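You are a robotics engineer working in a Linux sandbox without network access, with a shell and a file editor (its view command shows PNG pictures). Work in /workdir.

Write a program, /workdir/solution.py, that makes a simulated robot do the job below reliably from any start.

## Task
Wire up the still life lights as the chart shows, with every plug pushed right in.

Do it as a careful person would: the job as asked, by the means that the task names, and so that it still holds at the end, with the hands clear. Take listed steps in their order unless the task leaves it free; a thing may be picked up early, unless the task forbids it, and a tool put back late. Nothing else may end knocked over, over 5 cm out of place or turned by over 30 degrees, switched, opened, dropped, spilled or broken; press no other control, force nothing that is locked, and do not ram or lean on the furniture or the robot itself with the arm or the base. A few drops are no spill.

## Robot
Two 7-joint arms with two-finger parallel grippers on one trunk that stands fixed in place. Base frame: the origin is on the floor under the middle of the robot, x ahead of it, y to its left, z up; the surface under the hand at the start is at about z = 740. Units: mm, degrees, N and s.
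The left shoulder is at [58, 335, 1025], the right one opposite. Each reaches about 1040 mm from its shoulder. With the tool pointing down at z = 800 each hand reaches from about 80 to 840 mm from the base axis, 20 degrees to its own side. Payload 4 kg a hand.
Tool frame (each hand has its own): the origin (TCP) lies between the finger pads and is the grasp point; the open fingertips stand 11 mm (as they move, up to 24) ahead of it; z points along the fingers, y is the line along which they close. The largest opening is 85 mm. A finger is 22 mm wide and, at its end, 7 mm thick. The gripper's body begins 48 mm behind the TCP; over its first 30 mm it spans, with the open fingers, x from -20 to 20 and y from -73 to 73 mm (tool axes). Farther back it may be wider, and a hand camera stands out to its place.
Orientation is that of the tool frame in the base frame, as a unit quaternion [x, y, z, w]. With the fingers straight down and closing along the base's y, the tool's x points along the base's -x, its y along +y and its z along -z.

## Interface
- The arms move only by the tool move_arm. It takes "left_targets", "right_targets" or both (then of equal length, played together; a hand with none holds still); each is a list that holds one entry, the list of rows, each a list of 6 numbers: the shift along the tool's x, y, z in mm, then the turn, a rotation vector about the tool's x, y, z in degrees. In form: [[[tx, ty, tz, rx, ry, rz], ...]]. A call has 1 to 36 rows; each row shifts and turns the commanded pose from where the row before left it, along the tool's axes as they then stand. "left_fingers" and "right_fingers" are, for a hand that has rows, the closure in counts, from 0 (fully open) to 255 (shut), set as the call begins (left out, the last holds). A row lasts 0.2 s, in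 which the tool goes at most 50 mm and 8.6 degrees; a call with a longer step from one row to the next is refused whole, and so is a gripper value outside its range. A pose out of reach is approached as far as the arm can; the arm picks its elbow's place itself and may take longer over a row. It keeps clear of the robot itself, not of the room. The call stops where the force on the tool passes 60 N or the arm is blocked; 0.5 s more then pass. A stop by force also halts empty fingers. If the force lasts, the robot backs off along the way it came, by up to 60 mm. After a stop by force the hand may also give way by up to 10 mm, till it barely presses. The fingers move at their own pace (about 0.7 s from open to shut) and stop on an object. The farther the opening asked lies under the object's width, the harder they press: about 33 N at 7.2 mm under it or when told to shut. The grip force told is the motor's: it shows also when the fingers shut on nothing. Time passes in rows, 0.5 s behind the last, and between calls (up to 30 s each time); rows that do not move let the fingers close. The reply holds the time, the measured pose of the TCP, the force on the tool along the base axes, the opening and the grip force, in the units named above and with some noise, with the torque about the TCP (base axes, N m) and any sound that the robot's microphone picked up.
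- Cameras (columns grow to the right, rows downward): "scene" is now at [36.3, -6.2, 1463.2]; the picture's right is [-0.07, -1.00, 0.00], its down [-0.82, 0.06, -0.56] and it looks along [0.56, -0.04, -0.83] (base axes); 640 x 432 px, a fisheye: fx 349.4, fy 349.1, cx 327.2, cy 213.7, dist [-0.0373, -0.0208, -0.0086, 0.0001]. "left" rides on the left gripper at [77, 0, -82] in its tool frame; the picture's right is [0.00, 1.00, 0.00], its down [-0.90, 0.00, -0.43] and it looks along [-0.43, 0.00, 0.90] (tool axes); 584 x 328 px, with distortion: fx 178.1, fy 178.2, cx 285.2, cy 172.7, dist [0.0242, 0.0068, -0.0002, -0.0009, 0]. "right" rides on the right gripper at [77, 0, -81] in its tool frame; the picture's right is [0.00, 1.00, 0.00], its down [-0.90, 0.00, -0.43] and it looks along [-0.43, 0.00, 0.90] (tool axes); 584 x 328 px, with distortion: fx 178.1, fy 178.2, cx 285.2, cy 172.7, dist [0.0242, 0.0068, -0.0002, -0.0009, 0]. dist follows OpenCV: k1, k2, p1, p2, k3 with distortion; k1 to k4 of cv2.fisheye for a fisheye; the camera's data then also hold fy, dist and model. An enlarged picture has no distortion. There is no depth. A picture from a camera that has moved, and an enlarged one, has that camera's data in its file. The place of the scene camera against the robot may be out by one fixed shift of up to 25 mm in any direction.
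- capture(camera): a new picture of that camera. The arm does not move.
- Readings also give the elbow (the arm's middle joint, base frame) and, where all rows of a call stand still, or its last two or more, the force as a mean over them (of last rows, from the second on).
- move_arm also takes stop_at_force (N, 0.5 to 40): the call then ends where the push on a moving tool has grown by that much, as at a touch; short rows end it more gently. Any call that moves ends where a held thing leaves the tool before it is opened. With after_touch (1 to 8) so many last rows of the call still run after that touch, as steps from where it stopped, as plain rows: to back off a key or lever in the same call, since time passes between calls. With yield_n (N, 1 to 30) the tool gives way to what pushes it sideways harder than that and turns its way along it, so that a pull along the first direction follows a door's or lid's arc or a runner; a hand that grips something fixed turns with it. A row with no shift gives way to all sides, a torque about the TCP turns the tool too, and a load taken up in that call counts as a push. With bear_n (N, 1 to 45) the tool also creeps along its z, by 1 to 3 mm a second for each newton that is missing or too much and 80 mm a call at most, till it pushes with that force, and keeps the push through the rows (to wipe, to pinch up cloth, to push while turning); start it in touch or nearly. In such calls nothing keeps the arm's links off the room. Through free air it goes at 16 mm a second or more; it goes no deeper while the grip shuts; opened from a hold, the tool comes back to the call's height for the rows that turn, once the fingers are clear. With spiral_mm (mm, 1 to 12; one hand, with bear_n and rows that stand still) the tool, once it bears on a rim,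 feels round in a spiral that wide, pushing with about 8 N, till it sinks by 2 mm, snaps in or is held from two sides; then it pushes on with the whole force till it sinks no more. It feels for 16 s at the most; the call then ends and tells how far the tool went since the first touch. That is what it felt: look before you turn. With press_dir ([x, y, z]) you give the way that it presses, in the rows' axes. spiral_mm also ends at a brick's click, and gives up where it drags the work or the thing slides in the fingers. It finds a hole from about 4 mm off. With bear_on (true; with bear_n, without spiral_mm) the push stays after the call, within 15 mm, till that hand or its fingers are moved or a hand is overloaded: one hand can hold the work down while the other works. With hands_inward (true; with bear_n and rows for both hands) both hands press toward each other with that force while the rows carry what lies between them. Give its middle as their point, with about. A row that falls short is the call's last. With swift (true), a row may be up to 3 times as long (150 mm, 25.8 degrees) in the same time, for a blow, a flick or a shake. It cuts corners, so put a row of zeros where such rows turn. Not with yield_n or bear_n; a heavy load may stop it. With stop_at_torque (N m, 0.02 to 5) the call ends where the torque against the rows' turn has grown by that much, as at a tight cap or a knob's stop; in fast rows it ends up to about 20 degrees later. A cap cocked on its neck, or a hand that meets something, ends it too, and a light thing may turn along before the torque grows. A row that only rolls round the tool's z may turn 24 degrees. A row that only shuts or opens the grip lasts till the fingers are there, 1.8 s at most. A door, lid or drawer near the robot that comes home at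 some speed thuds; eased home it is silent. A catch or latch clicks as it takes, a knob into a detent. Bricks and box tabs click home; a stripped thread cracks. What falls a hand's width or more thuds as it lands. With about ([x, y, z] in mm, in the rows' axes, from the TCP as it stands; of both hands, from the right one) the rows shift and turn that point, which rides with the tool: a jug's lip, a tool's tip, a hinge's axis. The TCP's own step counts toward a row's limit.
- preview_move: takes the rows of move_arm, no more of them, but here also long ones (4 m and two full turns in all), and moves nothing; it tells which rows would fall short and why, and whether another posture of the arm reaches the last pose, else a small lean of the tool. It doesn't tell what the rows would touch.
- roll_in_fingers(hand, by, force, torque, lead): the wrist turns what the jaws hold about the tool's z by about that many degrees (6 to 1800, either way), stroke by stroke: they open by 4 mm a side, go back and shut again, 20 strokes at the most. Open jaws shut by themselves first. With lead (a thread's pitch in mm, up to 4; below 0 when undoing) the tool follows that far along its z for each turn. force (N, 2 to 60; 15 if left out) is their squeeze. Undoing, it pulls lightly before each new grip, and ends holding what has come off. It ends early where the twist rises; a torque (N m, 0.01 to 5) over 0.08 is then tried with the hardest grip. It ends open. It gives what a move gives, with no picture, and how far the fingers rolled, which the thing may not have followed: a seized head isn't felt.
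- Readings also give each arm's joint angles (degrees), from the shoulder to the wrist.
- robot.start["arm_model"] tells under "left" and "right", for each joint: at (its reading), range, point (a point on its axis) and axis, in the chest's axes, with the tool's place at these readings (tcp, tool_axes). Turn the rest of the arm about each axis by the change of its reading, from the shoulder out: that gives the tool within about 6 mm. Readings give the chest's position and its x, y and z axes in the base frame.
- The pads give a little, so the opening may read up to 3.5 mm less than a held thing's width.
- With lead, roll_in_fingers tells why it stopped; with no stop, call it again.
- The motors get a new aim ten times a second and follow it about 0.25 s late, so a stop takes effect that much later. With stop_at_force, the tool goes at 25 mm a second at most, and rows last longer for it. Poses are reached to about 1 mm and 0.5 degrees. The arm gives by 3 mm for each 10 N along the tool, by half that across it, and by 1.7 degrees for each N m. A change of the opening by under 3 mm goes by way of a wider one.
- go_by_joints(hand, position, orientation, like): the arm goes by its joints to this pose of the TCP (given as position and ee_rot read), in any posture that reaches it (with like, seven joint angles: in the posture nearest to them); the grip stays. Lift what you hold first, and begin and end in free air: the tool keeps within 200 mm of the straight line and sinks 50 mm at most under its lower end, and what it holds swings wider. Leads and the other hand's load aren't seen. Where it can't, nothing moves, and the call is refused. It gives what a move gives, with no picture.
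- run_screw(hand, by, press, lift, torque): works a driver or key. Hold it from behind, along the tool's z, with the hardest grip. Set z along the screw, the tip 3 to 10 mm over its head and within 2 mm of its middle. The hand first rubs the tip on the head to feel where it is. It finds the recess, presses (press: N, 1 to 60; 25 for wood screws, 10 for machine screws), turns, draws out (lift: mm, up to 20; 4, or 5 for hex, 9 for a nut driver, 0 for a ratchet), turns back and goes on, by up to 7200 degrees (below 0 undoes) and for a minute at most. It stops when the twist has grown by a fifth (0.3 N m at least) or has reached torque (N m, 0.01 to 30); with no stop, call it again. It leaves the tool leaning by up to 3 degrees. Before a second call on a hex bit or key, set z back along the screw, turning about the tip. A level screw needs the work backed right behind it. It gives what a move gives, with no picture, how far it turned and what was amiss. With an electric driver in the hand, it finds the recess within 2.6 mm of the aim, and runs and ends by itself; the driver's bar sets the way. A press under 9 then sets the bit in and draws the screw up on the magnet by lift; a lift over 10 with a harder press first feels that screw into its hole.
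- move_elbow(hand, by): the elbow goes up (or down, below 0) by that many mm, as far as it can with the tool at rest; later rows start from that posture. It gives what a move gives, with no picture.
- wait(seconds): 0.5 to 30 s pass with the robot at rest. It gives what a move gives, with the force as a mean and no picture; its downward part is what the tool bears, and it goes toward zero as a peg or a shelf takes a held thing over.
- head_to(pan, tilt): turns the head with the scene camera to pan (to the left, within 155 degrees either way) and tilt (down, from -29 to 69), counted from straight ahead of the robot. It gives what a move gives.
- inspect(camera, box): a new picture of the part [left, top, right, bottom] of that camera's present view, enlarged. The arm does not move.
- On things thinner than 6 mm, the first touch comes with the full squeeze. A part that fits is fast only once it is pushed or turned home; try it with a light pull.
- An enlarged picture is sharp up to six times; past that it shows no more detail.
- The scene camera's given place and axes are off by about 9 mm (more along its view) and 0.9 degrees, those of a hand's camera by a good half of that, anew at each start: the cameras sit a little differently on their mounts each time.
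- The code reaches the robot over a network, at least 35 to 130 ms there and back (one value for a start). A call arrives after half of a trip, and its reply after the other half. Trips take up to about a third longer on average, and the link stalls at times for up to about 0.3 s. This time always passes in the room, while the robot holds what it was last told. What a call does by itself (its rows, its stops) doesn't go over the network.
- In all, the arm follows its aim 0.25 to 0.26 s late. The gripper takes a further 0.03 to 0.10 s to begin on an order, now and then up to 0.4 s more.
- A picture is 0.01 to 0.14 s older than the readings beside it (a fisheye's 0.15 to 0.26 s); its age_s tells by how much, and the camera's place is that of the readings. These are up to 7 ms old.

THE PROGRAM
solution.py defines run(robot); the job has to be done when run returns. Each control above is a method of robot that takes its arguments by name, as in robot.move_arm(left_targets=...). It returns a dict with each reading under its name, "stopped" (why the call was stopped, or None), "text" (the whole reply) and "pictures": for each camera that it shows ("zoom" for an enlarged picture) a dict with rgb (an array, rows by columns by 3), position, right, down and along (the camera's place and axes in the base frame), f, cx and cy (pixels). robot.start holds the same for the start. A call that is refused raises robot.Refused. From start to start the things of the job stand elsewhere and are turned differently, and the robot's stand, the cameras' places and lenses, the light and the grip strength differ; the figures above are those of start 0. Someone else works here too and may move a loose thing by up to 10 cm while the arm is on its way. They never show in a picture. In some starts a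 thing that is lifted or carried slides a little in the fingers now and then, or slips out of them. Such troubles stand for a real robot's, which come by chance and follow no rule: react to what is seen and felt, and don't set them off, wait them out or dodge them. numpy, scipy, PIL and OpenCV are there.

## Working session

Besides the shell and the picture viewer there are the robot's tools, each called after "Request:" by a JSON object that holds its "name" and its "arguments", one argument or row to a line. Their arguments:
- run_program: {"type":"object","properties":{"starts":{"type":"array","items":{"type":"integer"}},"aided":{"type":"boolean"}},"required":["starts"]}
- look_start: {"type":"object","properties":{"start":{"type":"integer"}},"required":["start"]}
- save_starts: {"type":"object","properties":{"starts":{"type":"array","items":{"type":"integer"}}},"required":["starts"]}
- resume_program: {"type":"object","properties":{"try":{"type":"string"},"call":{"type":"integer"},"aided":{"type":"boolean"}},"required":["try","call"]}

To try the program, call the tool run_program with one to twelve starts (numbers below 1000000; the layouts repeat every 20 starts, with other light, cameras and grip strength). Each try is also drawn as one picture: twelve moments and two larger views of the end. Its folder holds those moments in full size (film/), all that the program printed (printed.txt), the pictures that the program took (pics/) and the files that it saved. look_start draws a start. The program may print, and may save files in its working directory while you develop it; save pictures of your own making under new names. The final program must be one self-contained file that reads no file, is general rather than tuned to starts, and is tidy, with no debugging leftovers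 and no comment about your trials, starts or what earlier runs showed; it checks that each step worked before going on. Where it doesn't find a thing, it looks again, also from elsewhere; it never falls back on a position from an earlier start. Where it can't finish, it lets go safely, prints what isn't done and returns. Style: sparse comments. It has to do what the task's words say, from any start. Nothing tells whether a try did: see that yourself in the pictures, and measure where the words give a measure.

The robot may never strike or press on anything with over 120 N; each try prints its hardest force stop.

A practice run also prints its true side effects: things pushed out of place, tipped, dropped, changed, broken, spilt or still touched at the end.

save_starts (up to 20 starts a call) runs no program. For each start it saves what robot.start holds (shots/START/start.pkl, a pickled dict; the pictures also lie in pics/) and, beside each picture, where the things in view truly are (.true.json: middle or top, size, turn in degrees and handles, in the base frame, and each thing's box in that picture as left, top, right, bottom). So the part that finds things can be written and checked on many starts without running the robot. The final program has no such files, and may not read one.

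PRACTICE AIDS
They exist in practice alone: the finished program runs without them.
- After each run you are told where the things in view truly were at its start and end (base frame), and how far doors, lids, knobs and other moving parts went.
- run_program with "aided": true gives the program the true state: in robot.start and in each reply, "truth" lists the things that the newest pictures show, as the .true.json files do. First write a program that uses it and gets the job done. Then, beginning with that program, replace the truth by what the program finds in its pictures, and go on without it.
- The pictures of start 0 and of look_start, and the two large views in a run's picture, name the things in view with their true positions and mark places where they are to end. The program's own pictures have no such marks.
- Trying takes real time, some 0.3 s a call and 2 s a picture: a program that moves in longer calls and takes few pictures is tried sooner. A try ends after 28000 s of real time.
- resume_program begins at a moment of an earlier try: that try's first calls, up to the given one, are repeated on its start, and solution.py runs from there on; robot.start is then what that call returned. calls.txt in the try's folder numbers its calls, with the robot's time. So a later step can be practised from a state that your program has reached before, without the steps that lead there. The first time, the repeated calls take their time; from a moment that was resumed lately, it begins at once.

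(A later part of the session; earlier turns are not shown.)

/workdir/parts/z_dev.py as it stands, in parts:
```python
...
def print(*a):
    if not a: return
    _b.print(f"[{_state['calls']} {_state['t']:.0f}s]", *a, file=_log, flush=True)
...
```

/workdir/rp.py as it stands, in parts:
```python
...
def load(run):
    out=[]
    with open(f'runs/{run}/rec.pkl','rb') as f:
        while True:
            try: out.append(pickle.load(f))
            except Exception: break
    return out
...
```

```bash
cd /workdir && cat parts/a_vision.py
```

```text
"""Wires up the still life lights, one plug at a time, guided by the scene and hand cameras."""
from collections import Counter, defaultdict
from dataclasses import dataclass, field, replace

import cv2
import numpy as np
from scipy import ndimage
from scipy.optimize import least_squares
from scipy.spatial.transform import Rotation

TABLE_Z = 740.0
SOCKET_Z = TABLE_Z + 40
PLUG_RADIUS, PLUG_HALF, PIN = 6.5, 13.0, 10.0
PLUG_Z = TABLE_Z + PLUG_RADIUS
FOOT_INSET = 3.5
UP = np.array([0.0, 0.0, 1.0])
CONTRAST = {"black": (-1, 0, 0), "white": (0, 0, 1), "yellow": (0, 1, -0.6), "green": (-0.8, 1, 0)}
COLOURS = tuple(CONTRAST)


def ahead(yaw, pitch=0.0):
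    a, b = np.radians([yaw, pitch])
    return np.array([np.cos(a) * np.cos(b), np.sin(a) * np.cos(b), np.sin(b)])


def wrap(angle):
    return (angle + 180) % 360 - 180


def at_height(point, z):
    return np.array([point[0], point[1], z], float)


def gap(a, b):
    return float(np.hypot(a[0] - b[0], a[1] - b[1]))


def ramp(x, zero, one):
    return np.clip((x - zero) / (one - zero), 0, 1)


@dataclass(eq=False)
class Device:
    """A box with sockets; face is the middle of its front at socket height, yaw points into it."""
    name: str
    colour: str
    width: float
    depth: float
    height: float
    sockets: dict
    face: np.ndarray = None
    yaw: float = 0.0

    def socket(self, name):
        return self.face + self.sockets[name] * ahead(self.yaw + 90)

    def pin(self, name, place, yaw):
        """Sets the device so that this socket is at that place."""
        self.face, self.yaw = place - self.sockets[name] * ahead(yaw + 90), yaw


@dataclass(eq=False)
class Plug:
    """centre is the middle of the plug's body; yaw and pitch give the way its pin points."""
    colour: str
    centre: np.ndarray
    yaw: float
    pitch: float = 0.0
    score: float = 0.0

    @property
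    def axis(self):
        return ahead(self.yaw, self.pitch)


# ---------------------------------------------------------------- pictures

def table_tone(rgb):
    """Log colour of the table: the commonest warm tone in the picture."""
    tones = np.log(rgb.reshape(-1, 3)[::7] + 6.0)
    chroma = tones[:, [0, 2]] - tones[:, [1]]
    keep = (chroma[:, 0] > 0.08) & (chroma[:, 1] < -0.08) & (tones[:, 1] > 3.7)
    for reach in (0.15, 0.07, 0.04):
        if not keep.any():
            return np.median(tones, 0)
        keep &= np.linalg.norm(chroma - np.median(chroma[keep], 0), axis=1) < reach
    return np.median(tones[keep] if keep.any() else tones, 0)


def shade(rgb, tone, colour):
    """How surely each pixel has that colour (0 to 1), judged against the table's tone."""
    rel = np.log(rgb + 6.0) - tone.astype(np.float32)
    red, blue, light = rel[..., 0] - rel[..., 1], rel[..., 2] - rel[..., 1], rel.mean(-1)
    cool = blue - red
    neutral = ramp(cool, 0.08, 0.24) * ramp(cool, 0.85, 0.7) * ramp(red, -0.45, -0.35)
    masks = {
        "table": lambda: ramp(np.hypot(red, blue), 0.17, 0.08),
        "green": lambda: ramp(red, -0.2, -0.55) * ramp(blue, 0.15, 0.0),
        "yellow": lambda: ramp(blue, -0.25, -0.6) * ramp(red, 0.16, 0.06) * ramp(red, -0.45, -0.3),
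        "white": lambda: neutral * ramp(light, -0.05, 0.25),
        "black": lambda: neutral * ramp(light, -0.15, -0.4),
        "grey": lambda: neutral * ramp(light, 0.35, 0.15),
        "red": lambda: ramp(red, 0.2, 0.5),
        "blue": lambda: ramp(cool, 0.55, 0.9) * ramp(blue, 0.2, 0.35),
        "cream": lambda: ramp(cool, 0.06, 0.16) * ramp(cool, 0.38, 0.3) * ramp(light, -0.3, 0.0),
    }
    return masks[colour]() * (rgb.max(-1) > 0)


class View:
    """A picture and its camera; fix is the mount's error (shift in mm, turn in degrees)."""

    def __init__(self, picture, fix=np.zeros(6), tone=None):
        self.picture = picture
        axes = Rotation.from_matrix(np.array([picture[k] for k in ("right", "down", "along")]).T)
        self.origin = np.asarray(picture["position"]) + axes.apply(np.array(fix[:3]))
        self.axes = (axes * Rotation.from_rotvec(fix[3:], degrees=True)).as_matrix()
        self.f, self.middle = picture["f"], np.array([picture["cx"], picture["cy"]])
        self.tone = tone
        self.rgb = picture["rgb"].astype(np.float32) + 0.5
        self.masked = self.rgb.copy()

    def blank(self, points):
        """Marks the convex hull of these points as unseen."""
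        hull = cv2.convexHull(np.clip(self.pixel(points), -9000, 9000).astype(np.int32))
        cv2.fillConvexPoly(self.masked, hull, (np.nan,) * 3)

    def pixel(self, points):
        v = (np.asarray(points) - self.origin) @ self.axes
        xy = v[..., :2] / np.maximum(v[..., 2:], 1e-3)
        if self.picture.get("model") == "fisheye":
            r = np.linalg.norm(xy, axis=-1, keepdims=True) + 1e-9
            t = np.arctan(r)
            xy = xy / r * t * np.polyval([*self.picture["dist"][::-1], 1], t * t)
        return self.middle + self.f * xy

    def hit(self, pixel, z):
        ray = self.axes @ np.append((pixel - self.middle) / self.f, 1)
        return self.origin + ray * (z - self.origin[2]) / ray[2]

    def colours_at(self, pixels, masked=False):
        u, v = np.moveaxis(np.clip(pixels, -50, 5000).astype(np.float32), -1, 0)
        image = self.masked if masked else self.rgb
        return np.nan_to_num(cv2.remap(image, u, v, cv2.INTER_LINEAR, borderValue=(np.nan,) * 3))

    def sample(self, points, masked=True):
        return self.colours_at(self.pixel(points), masked)

    def px_per_mm(self, point):
        return self.f / ((point - self.origin) @ self.axes[:, 2])


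class Plan:
    """Views redrawn as seen from straight above at height z; rows run along x, columns along y."""

    def __init__(self, views, low, high, z, step):
        self.low, self.step, self.tone = at_height(low, z), step, views[0].tone
        xs, ys = (np.arange(low[i], high[i], step) for i in (0, 1))
        self.points = np.stack(np.broadcast_arrays(xs[:, None], ys[None], z), -1)
        self.rgb = views[0].sample(self.points)
        for view in views[1:]:
            self.rgb = np.where(self.rgb.max(-1, keepdims=True) > 0, self.rgb, view.sample(self.points))
        self.masks = {}

    def mask(self, colour):
        if colour not in self.masks:
            mask = shade(self.rgb, self.tone, colour).astype(np.float32)
            if colour == "black":  # fills the highlight along a plug
                mask = ndimage.grey_closing(mask, size=2 * int(2.3 / self.step) + 1)
            self.masks[colour] = mask
        return self.masks[colour]

    def room(self, colour, allowed):
        """The distance to the nearest lead of another colour."""
        others = np.max([self.mask(c) for c in COLOURS if c != colour], 0) > 0.6
        own = ndimage.binary_dilation(self.mask(colour) > 0.6, iterations=int(3 / self.step))
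        return ndimage.distance_transform_edt(~(others & ~own & allowed)) * self.step

    def value(self, image, points):
        index = (np.asarray(points)[..., :2] - self.low[:2]) / self.step
        return ndimage.map_coordinates(image, np.moveaxis(index, -1, 0), order=1)

    def match(self, image, patches, yaws, allowed):
        """Best (score, point, yaw) of a pattern of weighted patches (back, front, right, left, weight)."""
        if not allowed.any():
            return -1.0, None, 0.0
        n = int(max(np.hypot(max(map(abs, p[:2])), max(map(abs, p[2:4]))) for p in patches) / self.step) + 1
        rows, columns = np.nonzero(allowed)
        crop = np.s_[max(rows.min() - n, 0):rows.max() + n + 1, max(columns.min() - n, 0):columns.max() + n + 1]
        x, y = np.mgrid[-n:n + 1, -n:n + 1] * self.step
        best = -1.0, None, 0.0
        for yaw in yaws:
            c, s = ahead(yaw)[:2]
            u, w = x * c + y * s, y * c - x * s
            kernel = np.zeros(u.shape, np.float32)
            for back, front, right, left, weight in patches:
                depth = np.minimum(np.minimum(u - back, front - u), np.minimum(w - right, left - w))
                inside = np.clip(depth / self.step + 0.5, 0, 1)
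                kernel += weight * inside / inside.sum()
            score = cv2.filter2D(image[crop], -1, kernel, borderType=cv2.BORDER_CONSTANT)
            score[~allowed[crop]] = -1
            peak = np.unravel_index(score.argmax(), score.shape)
            if score[peak] > best[0]:
                best = float(score[peak]), self.points[crop][peak], float(yaw)
        return best

    def within(self, point, reach):
        return np.linalg.norm(self.points[..., :2] - point[:2], axis=-1) <= reach


def mirrored(back, front, inner, outer, weight):
    return [(back, front, inner, outer, weight / 2), (back, front, -outer, -inner, weight / 2)]


def match_device(plan, device, yaws, allowed, rim):
    """Finds the foot of a device's front in a plan of the table top; rim is the width of the edge bands."""
    half = device.width / 2
    patches = [(0, rim, -half, half, 0.2), (-rim, 0, -half, half, -0.2),
               (rim, 25, -half + 12, half - 12, 0.15),
               *mirrored(1, 6, half - 9, half - 1, 0.15), *mirrored(1, 6, half + 2, half + 10, -0.3)]
    return plan.match(plan.mask(device.colour) - plan.mask("table"), patches, yaws, allowed)


def find_ring(view, near, yaw, sideways, upward, least=0.7):
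    """Pixel of the socket's ring on an upright face, or None."""
    step = 0.2
    up, side = (np.arange(-r - 5.6, r + 5.7, step) for r in (upward, sideways))
    points = near + up[:, None, None] * UP + side[None, :, None] * ahead(yaw + 90)
    grey = np.sqrt(view.sample(points, masked=False).mean(-1)).astype(np.float32)
    r = np.hypot(*np.mgrid[-27:28, -27:28]) * step
    blur = np.hypot(0.15, 0.75 / view.px_per_mm(near)) / step
    disc, ring = (ndimage.gaussian_filter(m.astype(np.float32), blur) for m in (r < 3.2, (r >= 3.2) & (r < 3.75)))
    score = np.max([cv2.matchTemplate(grey, k * ring - disc, cv2.TM_CCOEFF_NORMED) for k in (-0.5, 1, 3, 10)], 0)
    i, j = np.unravel_index(score.argmax(), score.shape)
    return view.pixel(points[i + 27, j + 27]) if score[i, j] > least else None


def find_plugs(plan, colour, allowed, slack):
    """Plugs of a colour in a plan, best first; slack allows for the outline's growth in a slanted view."""
    mask = plan.mask(colour)
    patches = [*mirrored(-12, 12, 3.5, 6, 1.0), *mirrored(-12, 12, 7.5 + slack, 10.5 + slack, -0.7),
               *mirrored(14 + slack, 18 + slack, 3.5, 7, -0.3), (25, 33, -4, 4, -0.25),
               (-30, -14, -2, 2, 0.3), *mirrored(-22 - slack, -15 - slack, 5, 8, -0.2)]
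    thick = ndimage.gaussian_filter(mask, 3 / plan.step) > 0.65
    labels, count = ndimage.label(thick & allowed)
    plugs = []
    for label in range(1, count + 1):
        blob = labels == label
        if not 20 < blob.sum() * plan.step ** 2 < 2500:
            continue
        blob = ndimage.binary_dilation(blob, iterations=int(3 / plan.step))
        for _ in range(2):
            score, point, yaw = plan.match(mask, patches, range(-180, 180, 10), blob)
            if score < 0.7:
                break
            score, point, yaw = plan.match(mask, patches, yaw + np.arange(-6, 7, 2), plan.within(point, 3))
            if all(gap(point, p.centre) > 12 for p in plugs):
                plugs.append(Plug(colour, point, wrap(yaw), score=score))
            offset = plan.points - point
            blob &= (np.abs(offset @ ahead(yaw)) > 24) | (np.abs(offset @ ahead(yaw + 90)) > 11)
    return sorted(plugs, key=lambda p: -p.score)


def find_stretch(plan, colour, allowed):
    """(point, yaw) of a straight piece of cable with room for the fingers on both sides, or None."""
    patches = [(-10, 10, -1.2, 1.2, 1.0), *mirrored(-14, 14, 6, 19, -3.0)]
    score, point, yaw = plan.match(plan.mask(colour), patches, range(-90, 90, 10), allowed)
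    return (point, yaw) if score > 0.5 else None


def body_outline(view, pose):
    """Corners and outward normals of the outline of a plug's body at pose (x, y, z, yaw, pitch)."""
    axis, side = ahead(pose[3], pose[4]), ahead(pose[3] + 90)
    turn = np.linspace(0, 2 * np.pi, 24, endpoint=False)[:, None]
    rim = PLUG_RADIUS * (np.cos(turn) * side + np.sin(turn) * np.cross(axis, side))
    pixels = view.pixel(pose[:3] + np.vstack([rim + PLUG_HALF * axis, rim - PLUG_HALF * axis]))
    corners = pixels[cv2.convexHull(pixels.astype(np.float32), returnPoints=False)[:, 0]]
    edges = np.roll(corners, -1, 0) - corners
    normals = edges[:, ::-1] * [1, -1] / np.linalg.norm(edges, axis=1, keepdims=True)
    return corners, normals


def outline_edges(view, colour, pose, reach):
    """Pixels where the plug's colour ends, sought across the expected outline."""
    corners, normals = body_outline(view, pose)
    lengths = np.linalg.norm(np.roll(corners, -1, 0) - corners, axis=1)
    ends = np.cumsum(lengths)
    along = np.linspace(0, ends[-1], 90, endpoint=False)
    k = np.searchsorted(ends, along, side="right")
    starts = corners[k] + normals[k, ::-1] * [-1, 1] * (along - ends[k] + lengths[k])[:, None]
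    scale = view.px_per_mm(pose[:3])
    offsets = np.arange(-reach - 1, reach + 1.01, 0.1) * scale
    rgb = view.colours_at(starts[:, None] + offsets[None, :, None] * normals[k][:, None])
    own = shade(rgb, view.tone, colour)
    tint = rgb / np.exp(view.tone) @ CONTRAST[colour]
    fall = -ndimage.gaussian_filter1d(tint, 3, axis=1, order=1)[:, 10:-10]
    fall *= (own[:, :-20] - own[:, 20:]) > 0.4
    side = ahead(pose[3] + 90)
    slant = side @ (view.origin - pose[:3]) / (view.origin[2] - pose[2])
    if colour == "black" and abs(slant) > 0.08:  # the near flank merges with its shadow
        near = view.pixel(pose[:3] + np.sign(slant) * side) - view.pixel(pose[:3])
        fall[normals[k] @ near > 0.5 * np.linalg.norm(near)] = 0
    best = fall.argmax(1)
    return (starts + offsets[best + 10, None] * normals[k])[fall.max(1) > 0]


def fit_plug(views, plug, give):
    """Fits the body's outline in all views; give is how freely height and pitch may change. Returns plug, misfit."""
    start = np.array([*plug.centre, plug.yaw, plug.pitch, 0])
    pose, freedom = start.copy(), np.array([20, 20, give, 40, 3 * give, 1])
    for reach in (3.5, 2.5, 1.5):
        edges = [outline_edges(view, plug.colour, pose, reach) for view in views]
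        if min(map(len, edges)) < 20:
            return plug, np.inf

        def misfit(p):
            out = [(p - start) / freedom]
            for view, points in zip(views, edges):
                corners, normals = body_outline(view, p)
                out.append((points @ normals.T - (corners * normals).sum(1)).max(1) / view.px_per_mm(p[:3]) - p[5])
            return np.concatenate(out)

        fit = least_squares(misfit, pose, loss="soft_l1", f_scale=0.25, x_scale=[1, 1, 1, 4, 4, 1], max_nfev=25)
        pose = fit.x
    return Plug(plug.colour, pose[:3], wrap(pose[3]), pose[4], plug.score), float(np.median(np.abs(fit.fun[6:])))


def sight_front(view, device, reach):
    """The device as its outline shows it in a hand view, near its last place; or None."""
    span = device.width / 2 + reach + 15
    plan = Plan([view], device.face[:2] - [reach + 60, span], device.face[:2] + [reach + 60, span], TABLE_Z, 1.0)
    foot = device.face + FOOT_INSET * ahead(device.yaw)
    score, point, yaw = match_device(plan, device, device.yaw + np.arange(-18, 19, 3), plan.within(foot, reach), 4)
    if score < 0.45:
        return None
    _, point, yaw = match_device(plan, device, yaw + np.arange(-2.5, 2.6, 0.5), plan.within(point, min(reach, 4)), 2)
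    return replace(device, face=at_height(point, SOCKET_Z) - FOOT_INSET * ahead(yaw), yaw=yaw)


def find_rings(view, device, names, sideways, upward):
    rings = {name: find_ring(view, device.socket(name), device.yaw, sideways, upward) for name in names}
    return {name: pixel for name, pixel in rings.items() if pixel is not None}


def fit_mount(sightings, device):
    """The hand camera's mounting error and the device's place that explain all ring sightings best."""
    def misfit(x):
        out = [x[:6] / [30, 30, 30, 4, 4, 4]]
        for picture, rings in sightings:
            view = View(picture, x[:6])
            for name, pixel in rings.items():
                socket = at_height(x[6:8], SOCKET_Z) + device.sockets[name] * ahead(x[8] + 90)
                out.append(view.pixel(socket) - pixel)
        return np.concatenate(out)

    fit = least_squares(misfit, [0] * 6 + [*device.face[:2], device.yaw], loss="soft_l1", f_scale=0.5)
    return fit.x[:6], at_height(fit.x[6:8], SOCKET_Z), fit.x[8], float(np.percentile(np.abs(fit.fun[6:]), 85))


# ---------------------------------------------------------------- the chart

# where each socket is drawn, as a share of the way from the red lamp's box to the blue one's
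CHART_PLACES = {"RED": 0, "OUT": 0.225, "IN": 0.44, "1": 0.556, "2": 0.672, "3": 0.788, "BLUE": 1, "CREAM": 1.195}
INKS = {"black": (0.25, 0.25, 0.27), "white": (0.8, 0.8, 0.8), "yellow": (0.9, 0.75, 0.25), "green": (0.3, 0.58, 0.36)}


def box_middles(mask):
    labels, _ = ndimage.label(ndimage.binary_closing(mask, iterations=4))
    boxes = [box for box in ndimage.find_objects(labels) if all(20 < s.stop - s.start < 80 for s in box)]
    return [np.array([(s.start + s.stop) / 2 for s in box]) for box in boxes]


def wire_colours(rgb, red, blue):
    """The colour of the wire under each socket of the chart."""
    right = blue - red
    down = np.array([right[1], -right[0]])
    shares = np.arange(-0.05, 1.25, 0.002)
    points = red + shares[:, None, None] * right + np.linspace(0.16, 0.18, 5)[:, None] * down
    line = np.stack([ndimage.map_coordinates(rgb[..., c], points.T, order=1).mean(0) for c in range(3)], -1)
    line = ndimage.uniform_filter1d(line, 8, axis=0) / (np.percentile(line, 70, axis=0) + 1)
    colours = {}
    for socket, share in CHART_PLACES.items():
        window = line[np.abs(shares - share) < 0.04]
        ink = window[window.min(1).argmin()]
        colours[socket] = min(INKS, key=lambda colour: np.linalg.norm(ink - INKS[colour]))
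    return colours


def read_chart(view, middle):
    """The two sockets that each lead joins on an upright chart near that point, or None."""
    down, right = np.mgrid[-130:150, -400:400]
    rgb = view.sample(middle - np.stack([0 * down, right, down], -1))
    r, g, b = np.moveaxis((rgb + 4) / (np.percentile(rgb, 85, axis=(0, 1)) + 4), -1, 0)
    for red in box_middles(r > 1.8 * g):
        for blue in box_middles(b > 1.5 * r):
            if blue[1] - red[1] > 150:
                colours = wire_colours(rgb, red, blue)
                wiring = {c: [socket for socket in colours if colours[socket] == c] for c in COLOURS}
                if all(len(sockets) == 2 for sockets in wiring.values()):
                    return wiring
    return None
```

```bash
cd /workdir && cat sv.py pv.py sm.py ev.sh rng.sh lg.sh ed.py t8.py t14.py; ls runs; ls runs/* | head -80
```

```text
# top-down plans of the surveys that precede the given calls
from rp import *
import sys
m=code(); m.note=lambda *a:None
run=sys.argv[1]; R=load(run)
class L:
    def picture(s,c,box=None): return dec(R[s.q.pop(0)][2])['pictures']['scene' if box is None else 'zoom']
    def call(s,*a,**k): pass
l=L(); b=m.Bench(l)
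l.q=[i for i,(n,k,r) in enumerate(R) if n=='capture' and k['camera']=='scene']; b.find_devices()
z=[i for i,(n,k,r) in enumerate(R) if n=='inspect' and k['camera']=='scene']
ims=[]
for j in map(int,sys.argv[2:]):
    l.q=[i for i in z if i<=j][-3:]; b.survey()
    im=np.clip(b.table.rgb*1.2,0,255).astype(np.uint8)[::-1,::-1,::-1][0:,100:]
    im=cv2.resize(im,None,fx=.62,fy=.62,interpolation=cv2.INTER_AREA); cv2.putText(im,str(j),(4,16),0,.55,(0,255,255),2); ims.append(im)
while len(ims)%2: ims.append(ims[0]*0)
cv2.imwrite('tmp/a.png',np.vstack([np.hstack(ims[i:i+2]) for i in range(0,len(ims),2)]))
import sys; from rp import *
R=load(sys.argv[1]); sel=[]
for a in sys.argv[2:]:
    lo,hi=(a.split('-')+[a])[:2]; sel+=list(range(int(lo),int(hi)+1))
ims=[]
for n in sel:
  if n<len(R):
    for c,p in dec(R[n][2])['pictures'].items():
        im=p['rgb'][:,:,::-1]
        if im.shape[0]>340: im=cv2.resize(im[int(im.shape[0]*.15):int(im.shape[0]*.15)+400],None,fx=.82,fy=.82,interpolation=cv2.INTER_AREA)
        im=im[:328,:584].copy(); cv2.putText(im,str(n),(4,16),0,.55,(0,255,255),2)
        ims.append(cv2.copyMakeBorder(im,0,330-im.shape[0],0,586-im.shape[1],0))
while len(ims)%3: ims.append(ims[0]*0)
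im=np.vstack([np.hstack(ims[i:i+3]) for i in range(0,len(ims),3)])
cv2.imwrite('tmp/a.png',cv2.resize(im,None,fx=.8,fy=.8,interpolation=cv2.INTER_AREA)); print(len(ims))
import sys,re,glob
for d in sorted(glob.glob(f'runs/{sys.argv[1]}_start*')):
    L=open(d+'/log.txt').read().split('\n')
    ev=[]
    for l in L:
        m=re.match(r'\[(\d+) (\d+)s\] +(.*)',l)
        if not m:
            if l.strip(): ev.append(l.strip()[:100])
            continue
        t=m[3]
        if re.search(r'TROUBLE|Looking again|aside|pop|thud|reach|refused|left the|blocked|Traceback|TUG|SEARCH|not done|Not done|NOTE',t): ev.append(f'[{m[1]}]'+re.sub(r' +',' ',t)[:95])
    last=[l for l in L if l][-1]
    print(d[5:],'|',' ; '.join(ev),'|',last[:14],'OK' if "8 of 8" in last else last[14:90])
#!/bin/bash
./lg.sh $1 | grep -E 'Looking|aside|pop|thud|reach|refused|left the|blocked|Traceback|TUG|SEARCH|ot done|NOTE|ring score|chart|CLEAR|BRING|CONNECT|TROUBLE|plugs are|Error|line ' | sed -E 's/^\[([0-9]+) [0-9]+s\]/\1/; s/Looking again: the/!/; s/ring score/rs/' | cut -c1-80 | tr '\n' ';'; echo
#!/bin/bash
./lg.sh $1 | awk -F'[][ ]' -v a=$2 -v b=$3 '$2>=a && $2<=b' | sed -E 's/^\[([0-9]+) [0-9]+s\]/\1/' | grep -E "${4:-.}" | cut -c1-115
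#!/bin/bash
# compact log
sed -E 's/ +/ /g; s/: the force on the tool.*//; s/\[ /[/g; s/array//g' runs/$1/log.txt | awk '{k=$0; sub(/^\[[^]]*\]/,"",k); if(k!=p) print; p=k}' | cut -c1-170
def sub(path, pairs):
    s=open(path).read()
    for a,b in pairs:
        assert s.count(a)==1,(path,s.count(a),a)
        s=s.replace(a,b)
    open(path,'w').write(s)
def cut(path, start, end, new):
    s=open(path).read(); i=s.index(start); j=s.index(end,i)
    open(path,'w').write(s[:i]+new+s[j:])
from rp import *
import sys
R=load(sys.argv[1])
for n in range(int(sys.argv[2]),int(sys.argv[3])+1):
    name,k,r=R[n]
    L=[l for l in r.get('text','').split('\n') if not l.startswith(('chest','head','right_' if 'left_targets' in k else 'left_')) and 'joint' not in l[:14] and 'elbow' not in l[:14]]
    print(n,name,{a:(b if 'targets' not in a else len(b[0])) for a,b in k.items()},' | '.join(L)[:520])
from rp import *
import sys
R=load(sys.argv[1])
for n in range(int(sys.argv[2]),int(sys.argv[3])+1):
    name,k,r=R[n]
    if name not in('move_arm','go_by_joints'): continue
    h='left' if 'left_targets' in k or k.get('hand')=='left' else 'right'
    print(n,len(k.get(h+'_targets',[[]])[0]),r[h+'_position'],r[h+'_joint angles'],[l[55:190] for l in r['text'].split('\n') if 'out of reach' in l])
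002_start0
003_start0
004_start0
005_start0
006_start0
007_start21
007_start22
007_start23
007_start25
007_start27
007_start28
007_start30
007_start31
007_start32
007_start35
007_start37
007_start39
008_start0
009_start0
009_start27
010_start0
010_start27
010_start31
010_start35
011_start0
011_start27
011_start31
011_start35
012_start0
012_start27
012_start31
012_start35
013_start41
013_start42
013_start43
013_start44
013_start45
013_start46
013_start48
013_start49
013_start50
013_start52
013_start53
013_start54
014_start16
014_start17
014_start18
014_start19
015_start11
015_start17
015_start18
015_start7
runs/002_start0:
calls.txt
film
film.png
pics
printed.txt
solution.py

runs/003_start0:
D.pkl
calls.txt
film
film.png
pics
printed.txt
solution.py

runs/004_start0:
calls.txt
film
film.png
pics
printed.txt
solution.py

runs/005_start0:
D.pkl
calls.txt
film
film.png
pics
printed.txt
solution.py

runs/006_start0:
D.pkl
calls.txt
film
film.png
pics
printed.txt
solution.py

runs/007_start21:
calls.txt
film
film.png
pics
printed.txt
solution.py

runs/007_start22:
calls.txt
film
film.png
pics
printed.txt
solution.py

runs/007_start23:
calls.txt
film
film.png
pics
printed.txt
solution.py

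runs/007_start25:
calls.txt
film
film.png
pics
printed.txt
solution.py

runs/007_start27:
D.pkl
calls.txt
film
film.png
```

```bash
cd /workdir && ls old/parts_013 && grep -n "def clear_away" -A22 old/parts_013/c_job.py; grep -n "def pick" -A60 old/parts_013/c_job.py; grep -n "def hanging" -A14 old/parts_013/b_hand.py; cat rp.py
```

```text
a_vision.py
b_hand.py
c_job.py
x_lift.py
z_dev.py
380:    def clear_away(self, colour):
381-        """Moves a loose lead to the free end of the table, beyond the row."""
382-        note(f"CLEAR {colour}")
383-        hand, origin = self.hands[1], self.bench.origin
384-        taken = any(self.bench.lead_area(c, origin[1] - 700, origin[1] - 480) > 500 for c in COLOURS if c != colour)
385-        spot = at_height(origin + (-80, -490 if taken else -625, 0), PLUG_Z)
386-        if self.take(self.loose_plugs(colour), [hand], origin):
387-            yaw = min(0, hand.bearing(spot) + 12)
388-            self.swing_over(spot + (-30, 55, 0), self.hold.pose(spot, yaw).at(CARRY_Z))
389-            self.set_aside[colour] += 1
390-            self.lay_down(spot, yaw)
391-
392-    def bring(self, colour):
393-        """Carries a loose lead to its sockets and plugs the held end in."""
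394-        note(f"BRING {colour}")
395-        near, far = self.wiring[colour]
396-        device, origin = self.bench.owner[near], self.bench.origin
397-        outward = np.sign(self.bench.socket(far)[1] - self.bench.socket(near)[1])
398-        landings = {}
399-        for hand in self.hands:
400-            hold = Hold(hand, colour)
401-            for beyond in (20, -15, -50, -100):
402-                landing = np.array([min(origin[0], self.bench.socket(far)[0]) - 115, self.bench.socket(far)[1] + outward * beyond, 0])
225:    def pick(self, hand, plug, skew):
226-        self.misses.append(plug.centre)
227-        plug = self.examine(hand, plug, skew)
228-        pose = grasp_pose(plug, skew)
229-        if self.bench.clearance(pose) < 2:
230-            raise Trouble(f"the {plug.colour} plug lies too near a device")
231-        hand.move(pose.at(hand.point[2]), pose.shifted(45 * UP), pause=0)
232-        hand.move(pose.shifted(14 * UP), stop_at_force=6)
233-        hand.settle(pose.shifted(14 * UP), 1.0)
234-        hand.attempt(pose, step=3, stop_at_force=4)
235-        if hand.point[2] > pose.point[2] + 0.7 and hand.read("ft_force")[2] < 2:
236-            hand.attempt(pose, step=1, stop_at_force=4)
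237-        hand.grip(SHUT)
238-        note(f"  grasp off {hand.point - pose.point} force {hand.read('ft_force')} width {hand.opening}")
239-        if not 11 < hand.opening < 14.5:
240-            raise Trouble(f"the {plug.colour} plug is not squarely in the fingers")
241-        centre = (plug.centre - hand.point) @ hand.axes * [1, 0, 1]
242-        exact = plug.pitch == 0 or abs(plug.pitch) < 12 and self.relaid[plug.colour] % 2 == 1
243-        self.hold = Hold(hand, plug.colour, centre, np.clip(hand.pose.tilt - plug.pitch, -10, 35), exact)
244-        self.carry(hand.pose.shifted(12 * UP), step=6, pause=0)
245-        hand.look(hand.pose.place(centre), 60)
246-        self.misses.pop()
247-
248-    def carry(self, *poses, **options):
249-        hand = self.hold.hand
250-        try:
251-            hand.move(*poses, **options)
252-        finally:
253-            if hand.opening < 2:
254-                self.hold = None
255-        if hand.opening < 10:
256-            raise Trouble("the plug slipped in the fingers")
257-
258-    def swing_over(self, landing, end):
259-        """Lifts the held lead clear of the table, and lays it from the landing to the end pose."""
260-        hold, hand = self.hold, self.hold.hand
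261-        lane = self.bench.origin[0] - 130
262-        start = np.array([lane, hand.point[1], 0])
263-        self.brought.discard(hold.colour)
264-        self.carry(hand.pose.at(CARRY_Z), hold.hanging(start, HANG_Z - 90), step=24, blend=3, pause=3)
265-        self.carry(hold.hanging(start), hold.hanging(np.array([lane, landing[1], 0])), step=40, blend=SWING_ROWS)
266-        self.carry(*hold.laying(landing), step=18, blend=3, pause=0)
267-        self.carry(end, step=22, blend=3)
268-
269-    def lay_down(self, spot, yaw=0):
270-        hand, pose = self.hold.hand, self.hold.pose(spot, yaw)
271-        self.carry(pose.at(CARRY_Z), pose.shifted(45 * UP), step=25, pause=0)
272-        hand.attempt(pose.shifted(0.5 * UP), step=5, stop_at_force=3)
273-        self.let_go(hand)
274-
275-    def lay_aside(self, goal, *other_hands):
276-        """Lays the held plug on a free place near the goal, to be taken up anew."""
277-        hold = self.hold
278-        hands = [hold.hand, *other_hands]
279-        for spot in self.bench.free_spots(hold.colour, goal, hands)[:160:8]:
280-            pose = hold.pose(spot, 0)
281-            if self.bench.clearance(pose) > 5 and all(hand.reaches(pose.at(CARRY_Z), pose) for hand in hands):
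282-                note(f"  aside at {spot - self.bench.origin}")
283-                self.relaid[hold.colour] += 1
284-                return self.lay_down(spot)
285-        raise Trouble("there is no free place on the table")
223:    def hanging(self, over, z=HANG_Z, back=0, tilt=70):
224-        """The pose in which the lead hangs over a point, or is drawn back from it toward the shoulder."""
225-        yaw = self.hand.bearing(over)
226-        centre = at_height(over, z) + (32 - back) * ahead(yaw)
227-        return pose_with(self.centre, centre, yaw + 8 * self.hand.side, tilt)
228-
229-    def laying(self, landing):
230-        """The poses that set the hanging plug down at a point and lay it flat."""
231-        return [self.hanging(landing, HANG_Z - 55, -25), self.hanging(landing, HANG_Z - 95, 10),
232-                self.hanging(landing, HANG_Z - 240, 120, 45), self.hanging(landing, HANG_Z - 300, 140, 32)]
import pickle,cv2,numpy as np,builtins
np.set_printoptions(precision=2,suppress=True,linewidth=200)
def load(run):
    out=[]
    with open(f'runs/{run}/rec.pkl','rb') as f:
        while True:
            try: out.append(pickle.load(f))
            except Exception: break
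    return out
def dec(r):
    r=dict(r); r['pictures']={c:{**p,'rgb':cv2.imdecode(p['rgb'],1)} for c,p in r['pictures'].items()}; return r
class End(BaseException): pass
class Fake:
    class Refused(Exception): pass
    def __init__(s,run,stop=10**9): s.R=load(run); s.start=dec(s.R[0][2]); s.i=0; s.stop=stop
    def __getattr__(s,n):
        def f(**k):
            s.i+=1
            if s.i>=len(s.R) or s.i>s.stop or s.R[s.i][0]!=n: raise End(f'{s.i} wanted {n} had {s.R[s.i][0] if s.i<len(s.R) else None}')
            return dec(s.R[s.i][2])
        return f
def code():
    G={}
    import types,sys
    m=types.ModuleType('sol'); sys.modules['sol']=m
    exec(compile(''.join(open(f'parts/{p}.py').read() for p in ('a_vision','b_hand','c_job')),'sol','exec'),m.__dict__); return m
```

```bash
cd /workdir && ./rng.sh 015_start17 0 260 | head -70
```

```text
7 chart 60 True
7 {'white': ['3', 'BLUE'], 'green': ['2', 'CREAM'], 'black': ['IN', 'OUT'], 'yellow': ['1', 'RED']}
20 calib 5 [-0.5 3.4 2. -0.2 0.2 -0.3] [675.3 57.2 780. ] -4.7 0.25
35 calib 5 [1.8 -0.8 2.3 0.2 0.4 -0.1] [674.6 56.8 780. ] -4.6 0.25
40 CLEAR yellow
40 yellow plugs [(([-89., -272.]), 16, 1.27), (([-74., -319.]), 18, 1.26)]
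41 right takes [-89. -272.] skew 0 cost -19 crowd 0.0
45 plug [-83. -272.6 6.2] yaw 18.0 pitch -2.4 misfit 0.06
50 grasp off [-0.5 0.5 0.8] force [0.5 -0.2 -0.3] width 12.9
58 > stopped in row 12 (right hand)
65 CLEAR black
65 black plugs [(([-101., -72.]), -4, 1.22), (([-97., -22.]), -4, 1.2)]
66 right takes [-101. -72.] skew 0 cost -1 crowd 0.0
70 plug [-99.4 -73.3 5.7] yaw -3.1 pitch 0.7 misfit 0.06
74 grasp off [0. 0.9 -0.7] force [-0.5 0.3 -0.6] width 13.3
89 BRING white
91 white plugs [(([-105., 100.]), -38, 1.3), (([-74., 143.]), -36, 1.29)]
92 left takes [-105. 100.] skew 0 cost -22 crowd 0.0
96 plug [-107.2 98.6 6.5] yaw -38.1 pitch -3.2 misfit 0.05
102 grasp off [-0.9 -0.1 -0.6] force [-0.4 0. 0.7] width 13.0
104 landing [564.3 -151. 740. ] True
109 3 off [0.2 0.2 0. ] yaw -4.6
109 yaw -4.6 True
113 ring off [0. 0.2 0. ]
116 push [-1.8 -0. 0.4] force [-6.6 0.7 2.6]
117 > heard: snap
117 push [1.1 -0.2 0.1] force [-6.2 1.8 1.5]
124 CONNECT white
124 NOTE inject: scene blind
124 SEARCH white
136 white plugs [(([-153., -211.]), -60, 1.3)]
139 right takes [-153. -211.] skew 0 cost -6 crowd 24.0
143 plug [-154.2 -209.5 6.3] yaw -59.3 pitch -1.8 misfit 0.05
149 grasp off [-0.2 0.8 0.5] force [0.5 0.1 1.3] width 12.9
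153 BLUE off [4.9 0.9 0. ] yaw -3.0
153 yaw -1.0 True
157 ring off [0.3 -0. 0. ]
160 > heard: snap
160 push [-0.4 0.4 0.3] force [-6.2 -1.7 0.4]
167 BRING green
169 green plugs [(([-186., -94.]), 150, 1.29), (([-158., -178.]), -164, 1.24)]
170 right takes [-186. -94.] skew 0 cost -22 crowd 0.0
175 plug [-181.7 -96.8 6.2] yaw 150.0 pitch -1.4 misfit 0.04
180 > stopped in row 1 (right hand): the held thing left the tool; the commanded pose is now the measured one
180 grasp off [0.4 -0.1 0.7] force [-0.4 1.1 2.6] width 12.4
182 > stopped in row 2 (right hand)
183 Looking again: the green lead did not come up freely.
190 BRING green
192 green plugs [(([-157., -182.]), -150, 1.26), (([-187., -94.]), 148, 1.2)]
193 right takes [-157. -182.] skew 0 cost 4 crowd 25.0
197 plug [-150.9 -182.3 5.9] yaw -147.9 pitch -1.8 misfit 0.08
202 grasp off [-1. 0.4 -0.1] force [0.2 0.2 0.5] width 12.5
204 landing [562.3 -263.2 740. ] True
209 2 off [-0.2 -0.4 0. ] yaw -4.6
209 yaw -4.6 True
213 ring off [-0.3 -0.2 0. ]
216 push [-2.8 0.9 0.5] force [-8.3 -0.8 1.2]
217 > heard: snap
217 push [0.8 0.6 0.4] force [-7.3 -0.3 0.7]
224 CONNECT green
224 green plugs [(([-144., -300.]), -62, 1.29)]
226 NOTE inject: no grasp
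226 BRING green
228 NOTE unplug 2
235 grasp off [0.2 0.6 -0.9] force [1.5 -1. -0.4] width 12.8
236 > heard: pop
237 landing [562.3 -263.2 740. ] True
242 aside at [-100.3 -24.9 6.5]
251 CONNECT green
251 green plugs [(([-144., -295.]), -66, 1.29), (([-97., -21.]), 28, 1.29)]
```

```bash
cd /workdir && python t8.py 015_start17 50 64 | cut -c1-420; python t14.py 015_start17 50 64; python sv.py 015_start17 40 65 89 124
```

```text
50 move_arm {'right_targets': 1, 'right_fingers': 255} time: 76.2 | right_position: [588.3, -217.8, 767.5] | right_ee_rot: [-0.159, 0.983, 0.01, 0.088] | right_ft_force: [0.5, -0.2, -0.3] | right_mean force: [-0.11, 0.22, -0.11] | right_wrist_torque: [0.0, 0.0, 0.0] | right_gripper_width: 12.9 | right_finger_force: 22.7
51 move_arm {'right_targets': 3} time: 77.3 | right_position: [589.0, -217.5, 778.3] | right_ee_rot: [-0.159, 0.983, 0.014, 0.088] | right_ft_force: [-1.0, 0.0, -1.3] | right_wrist_torque: [0.01, -0.02, 0.01] | right_gripper_width: 12.9 | right_finger_force: 23.0
52 move_arm {'right_targets': 3, 'stop_at_force': 5} time: 81.8 | right_position: [587.3, -218.7, 876.4] | right_ee_rot: [-0.159, 0.983, 0.014, 0.089] | right_ft_force: [-0.8, -0.2, 0.0] | right_wrist_torque: [0.02, 0.0, 0.01] | right_gripper_width: 12.9 | right_finger_force: 22.8
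53 move_arm {'right_targets': 19} time: 86.1 | right_position: [562.3, -212.7, 1202.2] | right_ee_rot: [-0.038, 0.821, 0.026, 0.569] | right_ft_force: [-0.8, -0.4, -0.9] | right_mean force: [0.14, 0.04, -0.28] | right_wrist_torque: [-0.01, -0.03, -0.03] | right_gripper_width: 12.9 | right_finger_force: 22.6
54 move_arm {'right_targets': 19} time: 90.5 | right_position: [560.4, -515.9, 1293.5] | right_ee_rot: [0.198, 0.795, -0.137, 0.556] | right_ft_force: [0.4, 1.4, 0.4] | right_mean force: [-0.22, -0.5, -0.69] | right_wrist_torque: [-0.01, 0.0, 0.01] | right_gripper_width: 12.9 | right_finger_force: 22.5
55 move_arm {'right_targets': 23} time: 95.7 | right_position: [453.6, -469.6, 1007.1] | right_ee_rot: [0.227, 0.934, -0.064, 0.267] | right_ft_force: [0.5, 0.1, -0.3] | right_wrist_torque: [0.01, 0.02, 0.03] | right_gripper_width: 12.9 | right_finger_force: 22.7
56 move_arm {'right_targets': 14} time: 99.1 | right_position: [592.6, -565.5, 873.8] | right_ee_rot: [0.201, 0.975, -0.02, 0.089] | right_ft_force: [0.9, -0.1, 0.1] | right_mean force: [0.29, -0.2, 0.0] | right_wrist_torque: [-0.03, -0.05, 0.01] | right_gripper_width: 12.9 | right_finger_force: 23.6
57 move_arm {'right_targets': 4} time: 100.4 | right_position: [592.8, -565.2, 814.0] | right_ee_rot: [0.201, 0.976, -0.016, 0.088] | right_ft_force: [-0.6, 0.9, -0.1] | right_wrist_torque: [-0.02, 0.02, -0.03] | right_gripper_width: 12.9 | right_finger_force: 22.7
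58 move_arm {'right_targets': 12, 'stop_at_force': 3} time: 103.3 | right_position: [592.1, -564.2, 769.4] | right_ee_rot: [0.201, 0.976, -0.016, 0.088] | right_ft_force: [-0.4, -0.1, 0.9] | right_mean force: [-0.69, 0.22, 1.79] | right_wrist_torque: [-0.01, 0.0, -0.01] | right_gripper_width: 12.9 | right_finger_force: 22.3 | stopped in row 12 (right hand): the force on the tool changed by as much as was asked; the c
59 move_arm {'right_targets': 1, 'right_fingers': 180} time: 104.2 | right_position: [592.0, -564.2, 769.3] | right_ee_rot: [0.201, 0.976, -0.016, 0.088] | right_ft_force: [0.2, 0.2, -0.1] | right_mean force: [0.16, -0.47, 0.32] | right_wrist_torque: [-0.01, 0.0, 0.02] | right_gripper_width: 26.1 | right_finger_force: 0.1
60 move_arm {'right_targets': 3} time: 105.4 | right_position: [589.8, -565.6, 876.8] | right_ee_rot: [0.202, 0.975, -0.018, 0.087] | right_ft_force: [0.4, -0.6, 0.3] | right_wrist_torque: [0.03, 0.0, -0.02] | right_gripper_width: 25.6 | right_finger_force: 0.1
61 move_arm {'right_targets': 9} time: 107.9 | right_position: [340.3, -389.0, 1008.6] | right_ee_rot: [0.383, 0.924, 0.001, 0.001] | right_ft_force: [-0.6, -0.4, -1.0] | right_wrist_torque: [-0.01, -0.03, -0.02] | right_gripper_width: 25.6 | right_finger_force: 0.0
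62 go_by_joints {'hand': 'right', 'like': [-89.49071759502247, -5.0, 0.0, 128.0, 0.0, 57.0, 144.4907175950225], 'position': [60.0, -560.0, 1000.0], 'orientation': [0.8870108331782217, 0.46174861323503386, -5.4313748883036805e-17, 2.8273948060450667e-17]} time: 110.4 | right_position: [60.0, -560.2, 1000.2] | right_ee_rot: [0.888, 0.459, 0.0, -0.001] | right_ft_force: [-0.5, 0.0, -0.2] | right_wrist_torque: [-0.01, -0
63 inspect {'camera': 'scene', 'box': [230, 153, 434, 273]} 3.00 times; it has an f, cx and cy of its own
64 inspect {'camera': 'scene', 'box': [94, 153, 271, 274]} 2.75 times; it has an f, cx and cy of its own
50 1 [588.3, -217.8, 767.5] [-9.8, 51.0, -34.9, 97.1, 47.3, 36.1, 148.2] []
51 3 [589.0, -217.5, 778.3] [-10.9, 50.2, -36.3, 96.9, 46.2, 37.2, 149.4] []
52 3 [587.3, -218.7, 876.4] [-15.6, 42.4, -44.7, 92.5, 38.3, 49.8, 156.3] []
53 19 [562.3, -212.7, 1202.2] [-47.4, -13.4, -55.5, 120.7, 37.0, -3.1, 132.0] []
54 19 [560.4, -515.9, 1293.5] [-24.2, -8.5, -10.1, 105.8, 43.1, 18.2, 132.0] []
55 23 [453.6, -469.6, 1007.1] [-11.7, -0.7, 3.3, 124.7, 14.9, 25.4, 156.1] []
56 14 [592.6, -565.5, 873.8] [-37.6, 41.5, -23.6, 84.0, 21.7, 48.2, 164.3] []
57 4 [592.8, -565.2, 814.0] [-36.9, 46.4, -21.8, 87.1, 24.1, 40.5, 162.3] []
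58 12 [592.1, -564.2, 769.4] [-35.7, 50.3, -19.8, 88.7, 26.2, 35.0, 160.2] []
59 1 [592.0, -564.2, 769.3] [-35.7, 50.3, -19.8, 88.7, 26.2, 35.0, 160.2] []
60 3 [589.8, -565.6, 876.8] [-38.8, 41.4, -25.3, 84.0, 22.6, 49.0, 163.7] []
61 9 [340.3, -389.0, 1008.6] [-42.9, 0.7, -30.7, 113.3, 0.3, 66.0, 147.1] []
62 0 [60.0, -560.2, 1000.2] [-81.2, -7.7, 7.9, 122.6, 1.2, 65.2, 143.3] []
```

View /workdir/tmp/a.png

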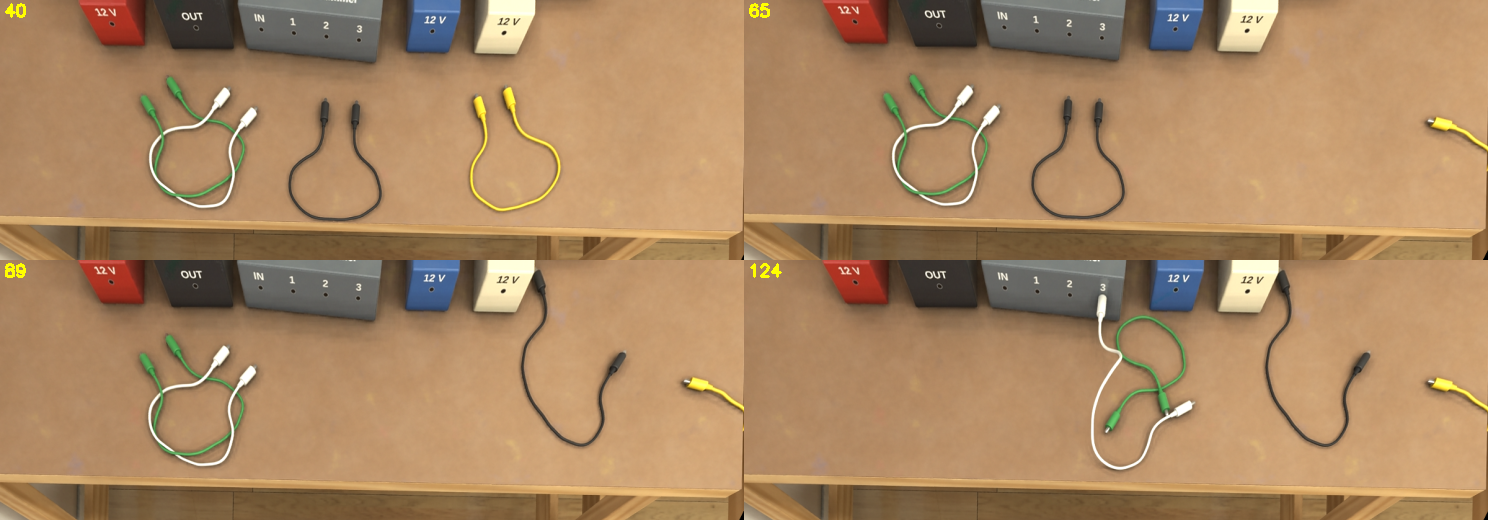

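```bash
cd /workdir && sed -n 50,60p runs/015_start17/calls.txt | cut -c1-200; python - <<'E'
from rp import *
R=load('015_start17')
for n in (40,45,52,53,54,55):
    name,k,r=R[n]
    print(n,name,[ (t['name'],t.get('centre'),t.get('yaw'),t.get('tilt')) for t in r.get('truth',[]) if 'yellow' in t['name']])
print(R[40][2].get('truth',[None])[0])
import json
print(json.dumps(R[53][1])[:300])
E
```

```text
50 76.2 s move_arm
51 77.3 s move_arm
52 81.8 s move_arm
53 86.1 s move_arm
54 90.5 s move_arm
55 95.7 s move_arm
56 99.1 s move_arm
57 100.4 s move_arm
58 103.3 s move_arm
59 104.2 s move_arm
60 105.4 s move_arm
40 inspect [('yellow lead', [502.0, -273.0, 742.0], None, None), ('yellow plug', [596.0, -215.0, 746.0], -72.0, 90), ('yellow plug', [611.0, -263.0, 746.0], -72.0, 90)]
45 inspect [('yellow lead', [502.0, -273.0, 742.0], None, None), ('yellow plug', [596.0, -215.0, 746.0], -72.0, 90), ('yellow plug', [611.0, -263.0, 746.0], -72.0, 90)]
52 move_arm [('yellow lead', [506.0, -272.0, 778.0], None, None), ('yellow plug', [595.0, -216.0, 856.0], -72.0, 90), ('yellow plug', [612.0, -263.0, 746.0], -71.0, 90)]
53 move_arm [('yellow lead', [554.0, -187.0, 982.0], None, None), ('yellow plug', [584.0, -211.0, 1198.0], -85.0, 149), ('yellow plug', [551.0, -212.0, 762.0], 91.0, 13)]
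54 move_arm [('yellow lead', [567.0, -500.0, 1068.0], None, None), ('yellow plug', [580.0, -526.0, 1290.0], -118.0, 150), ('yellow plug', [557.0, -514.0, 842.0], 58.0, 12)]
55 move_arm [('yellow lead', [446.0, -440.0, 836.0], None, None), ('yellow plug', [468.0, -477.0, 989.0], -117.0, 113), ('yellow plug', [579.0, -502.0, 752.0], 173.0, 64)]
{'name': 'green lead', 'centre': [511.0, 239.0, 744.0], 'corners': [[445.0, 234.0, 747.0], [534.0, 165.0, 742.0], [599.0, 264.0, 746.0], [477.0, 304.0, 742.0]], 'top_z': 748.0}
{"right_targets": [[[-0.7968085638740392, 0.3307606364442448, -7.777901962875872, 0.015809869193259236, -1.420364136798508, 0.31361242213158436], [-1.9750845542908884, 0.6670020338135851, -15.51175073971536, 0.1417616219989981, -2.8409432800049053, 0.6053267044501983], [-4.101822429676583, 0.9804612
```

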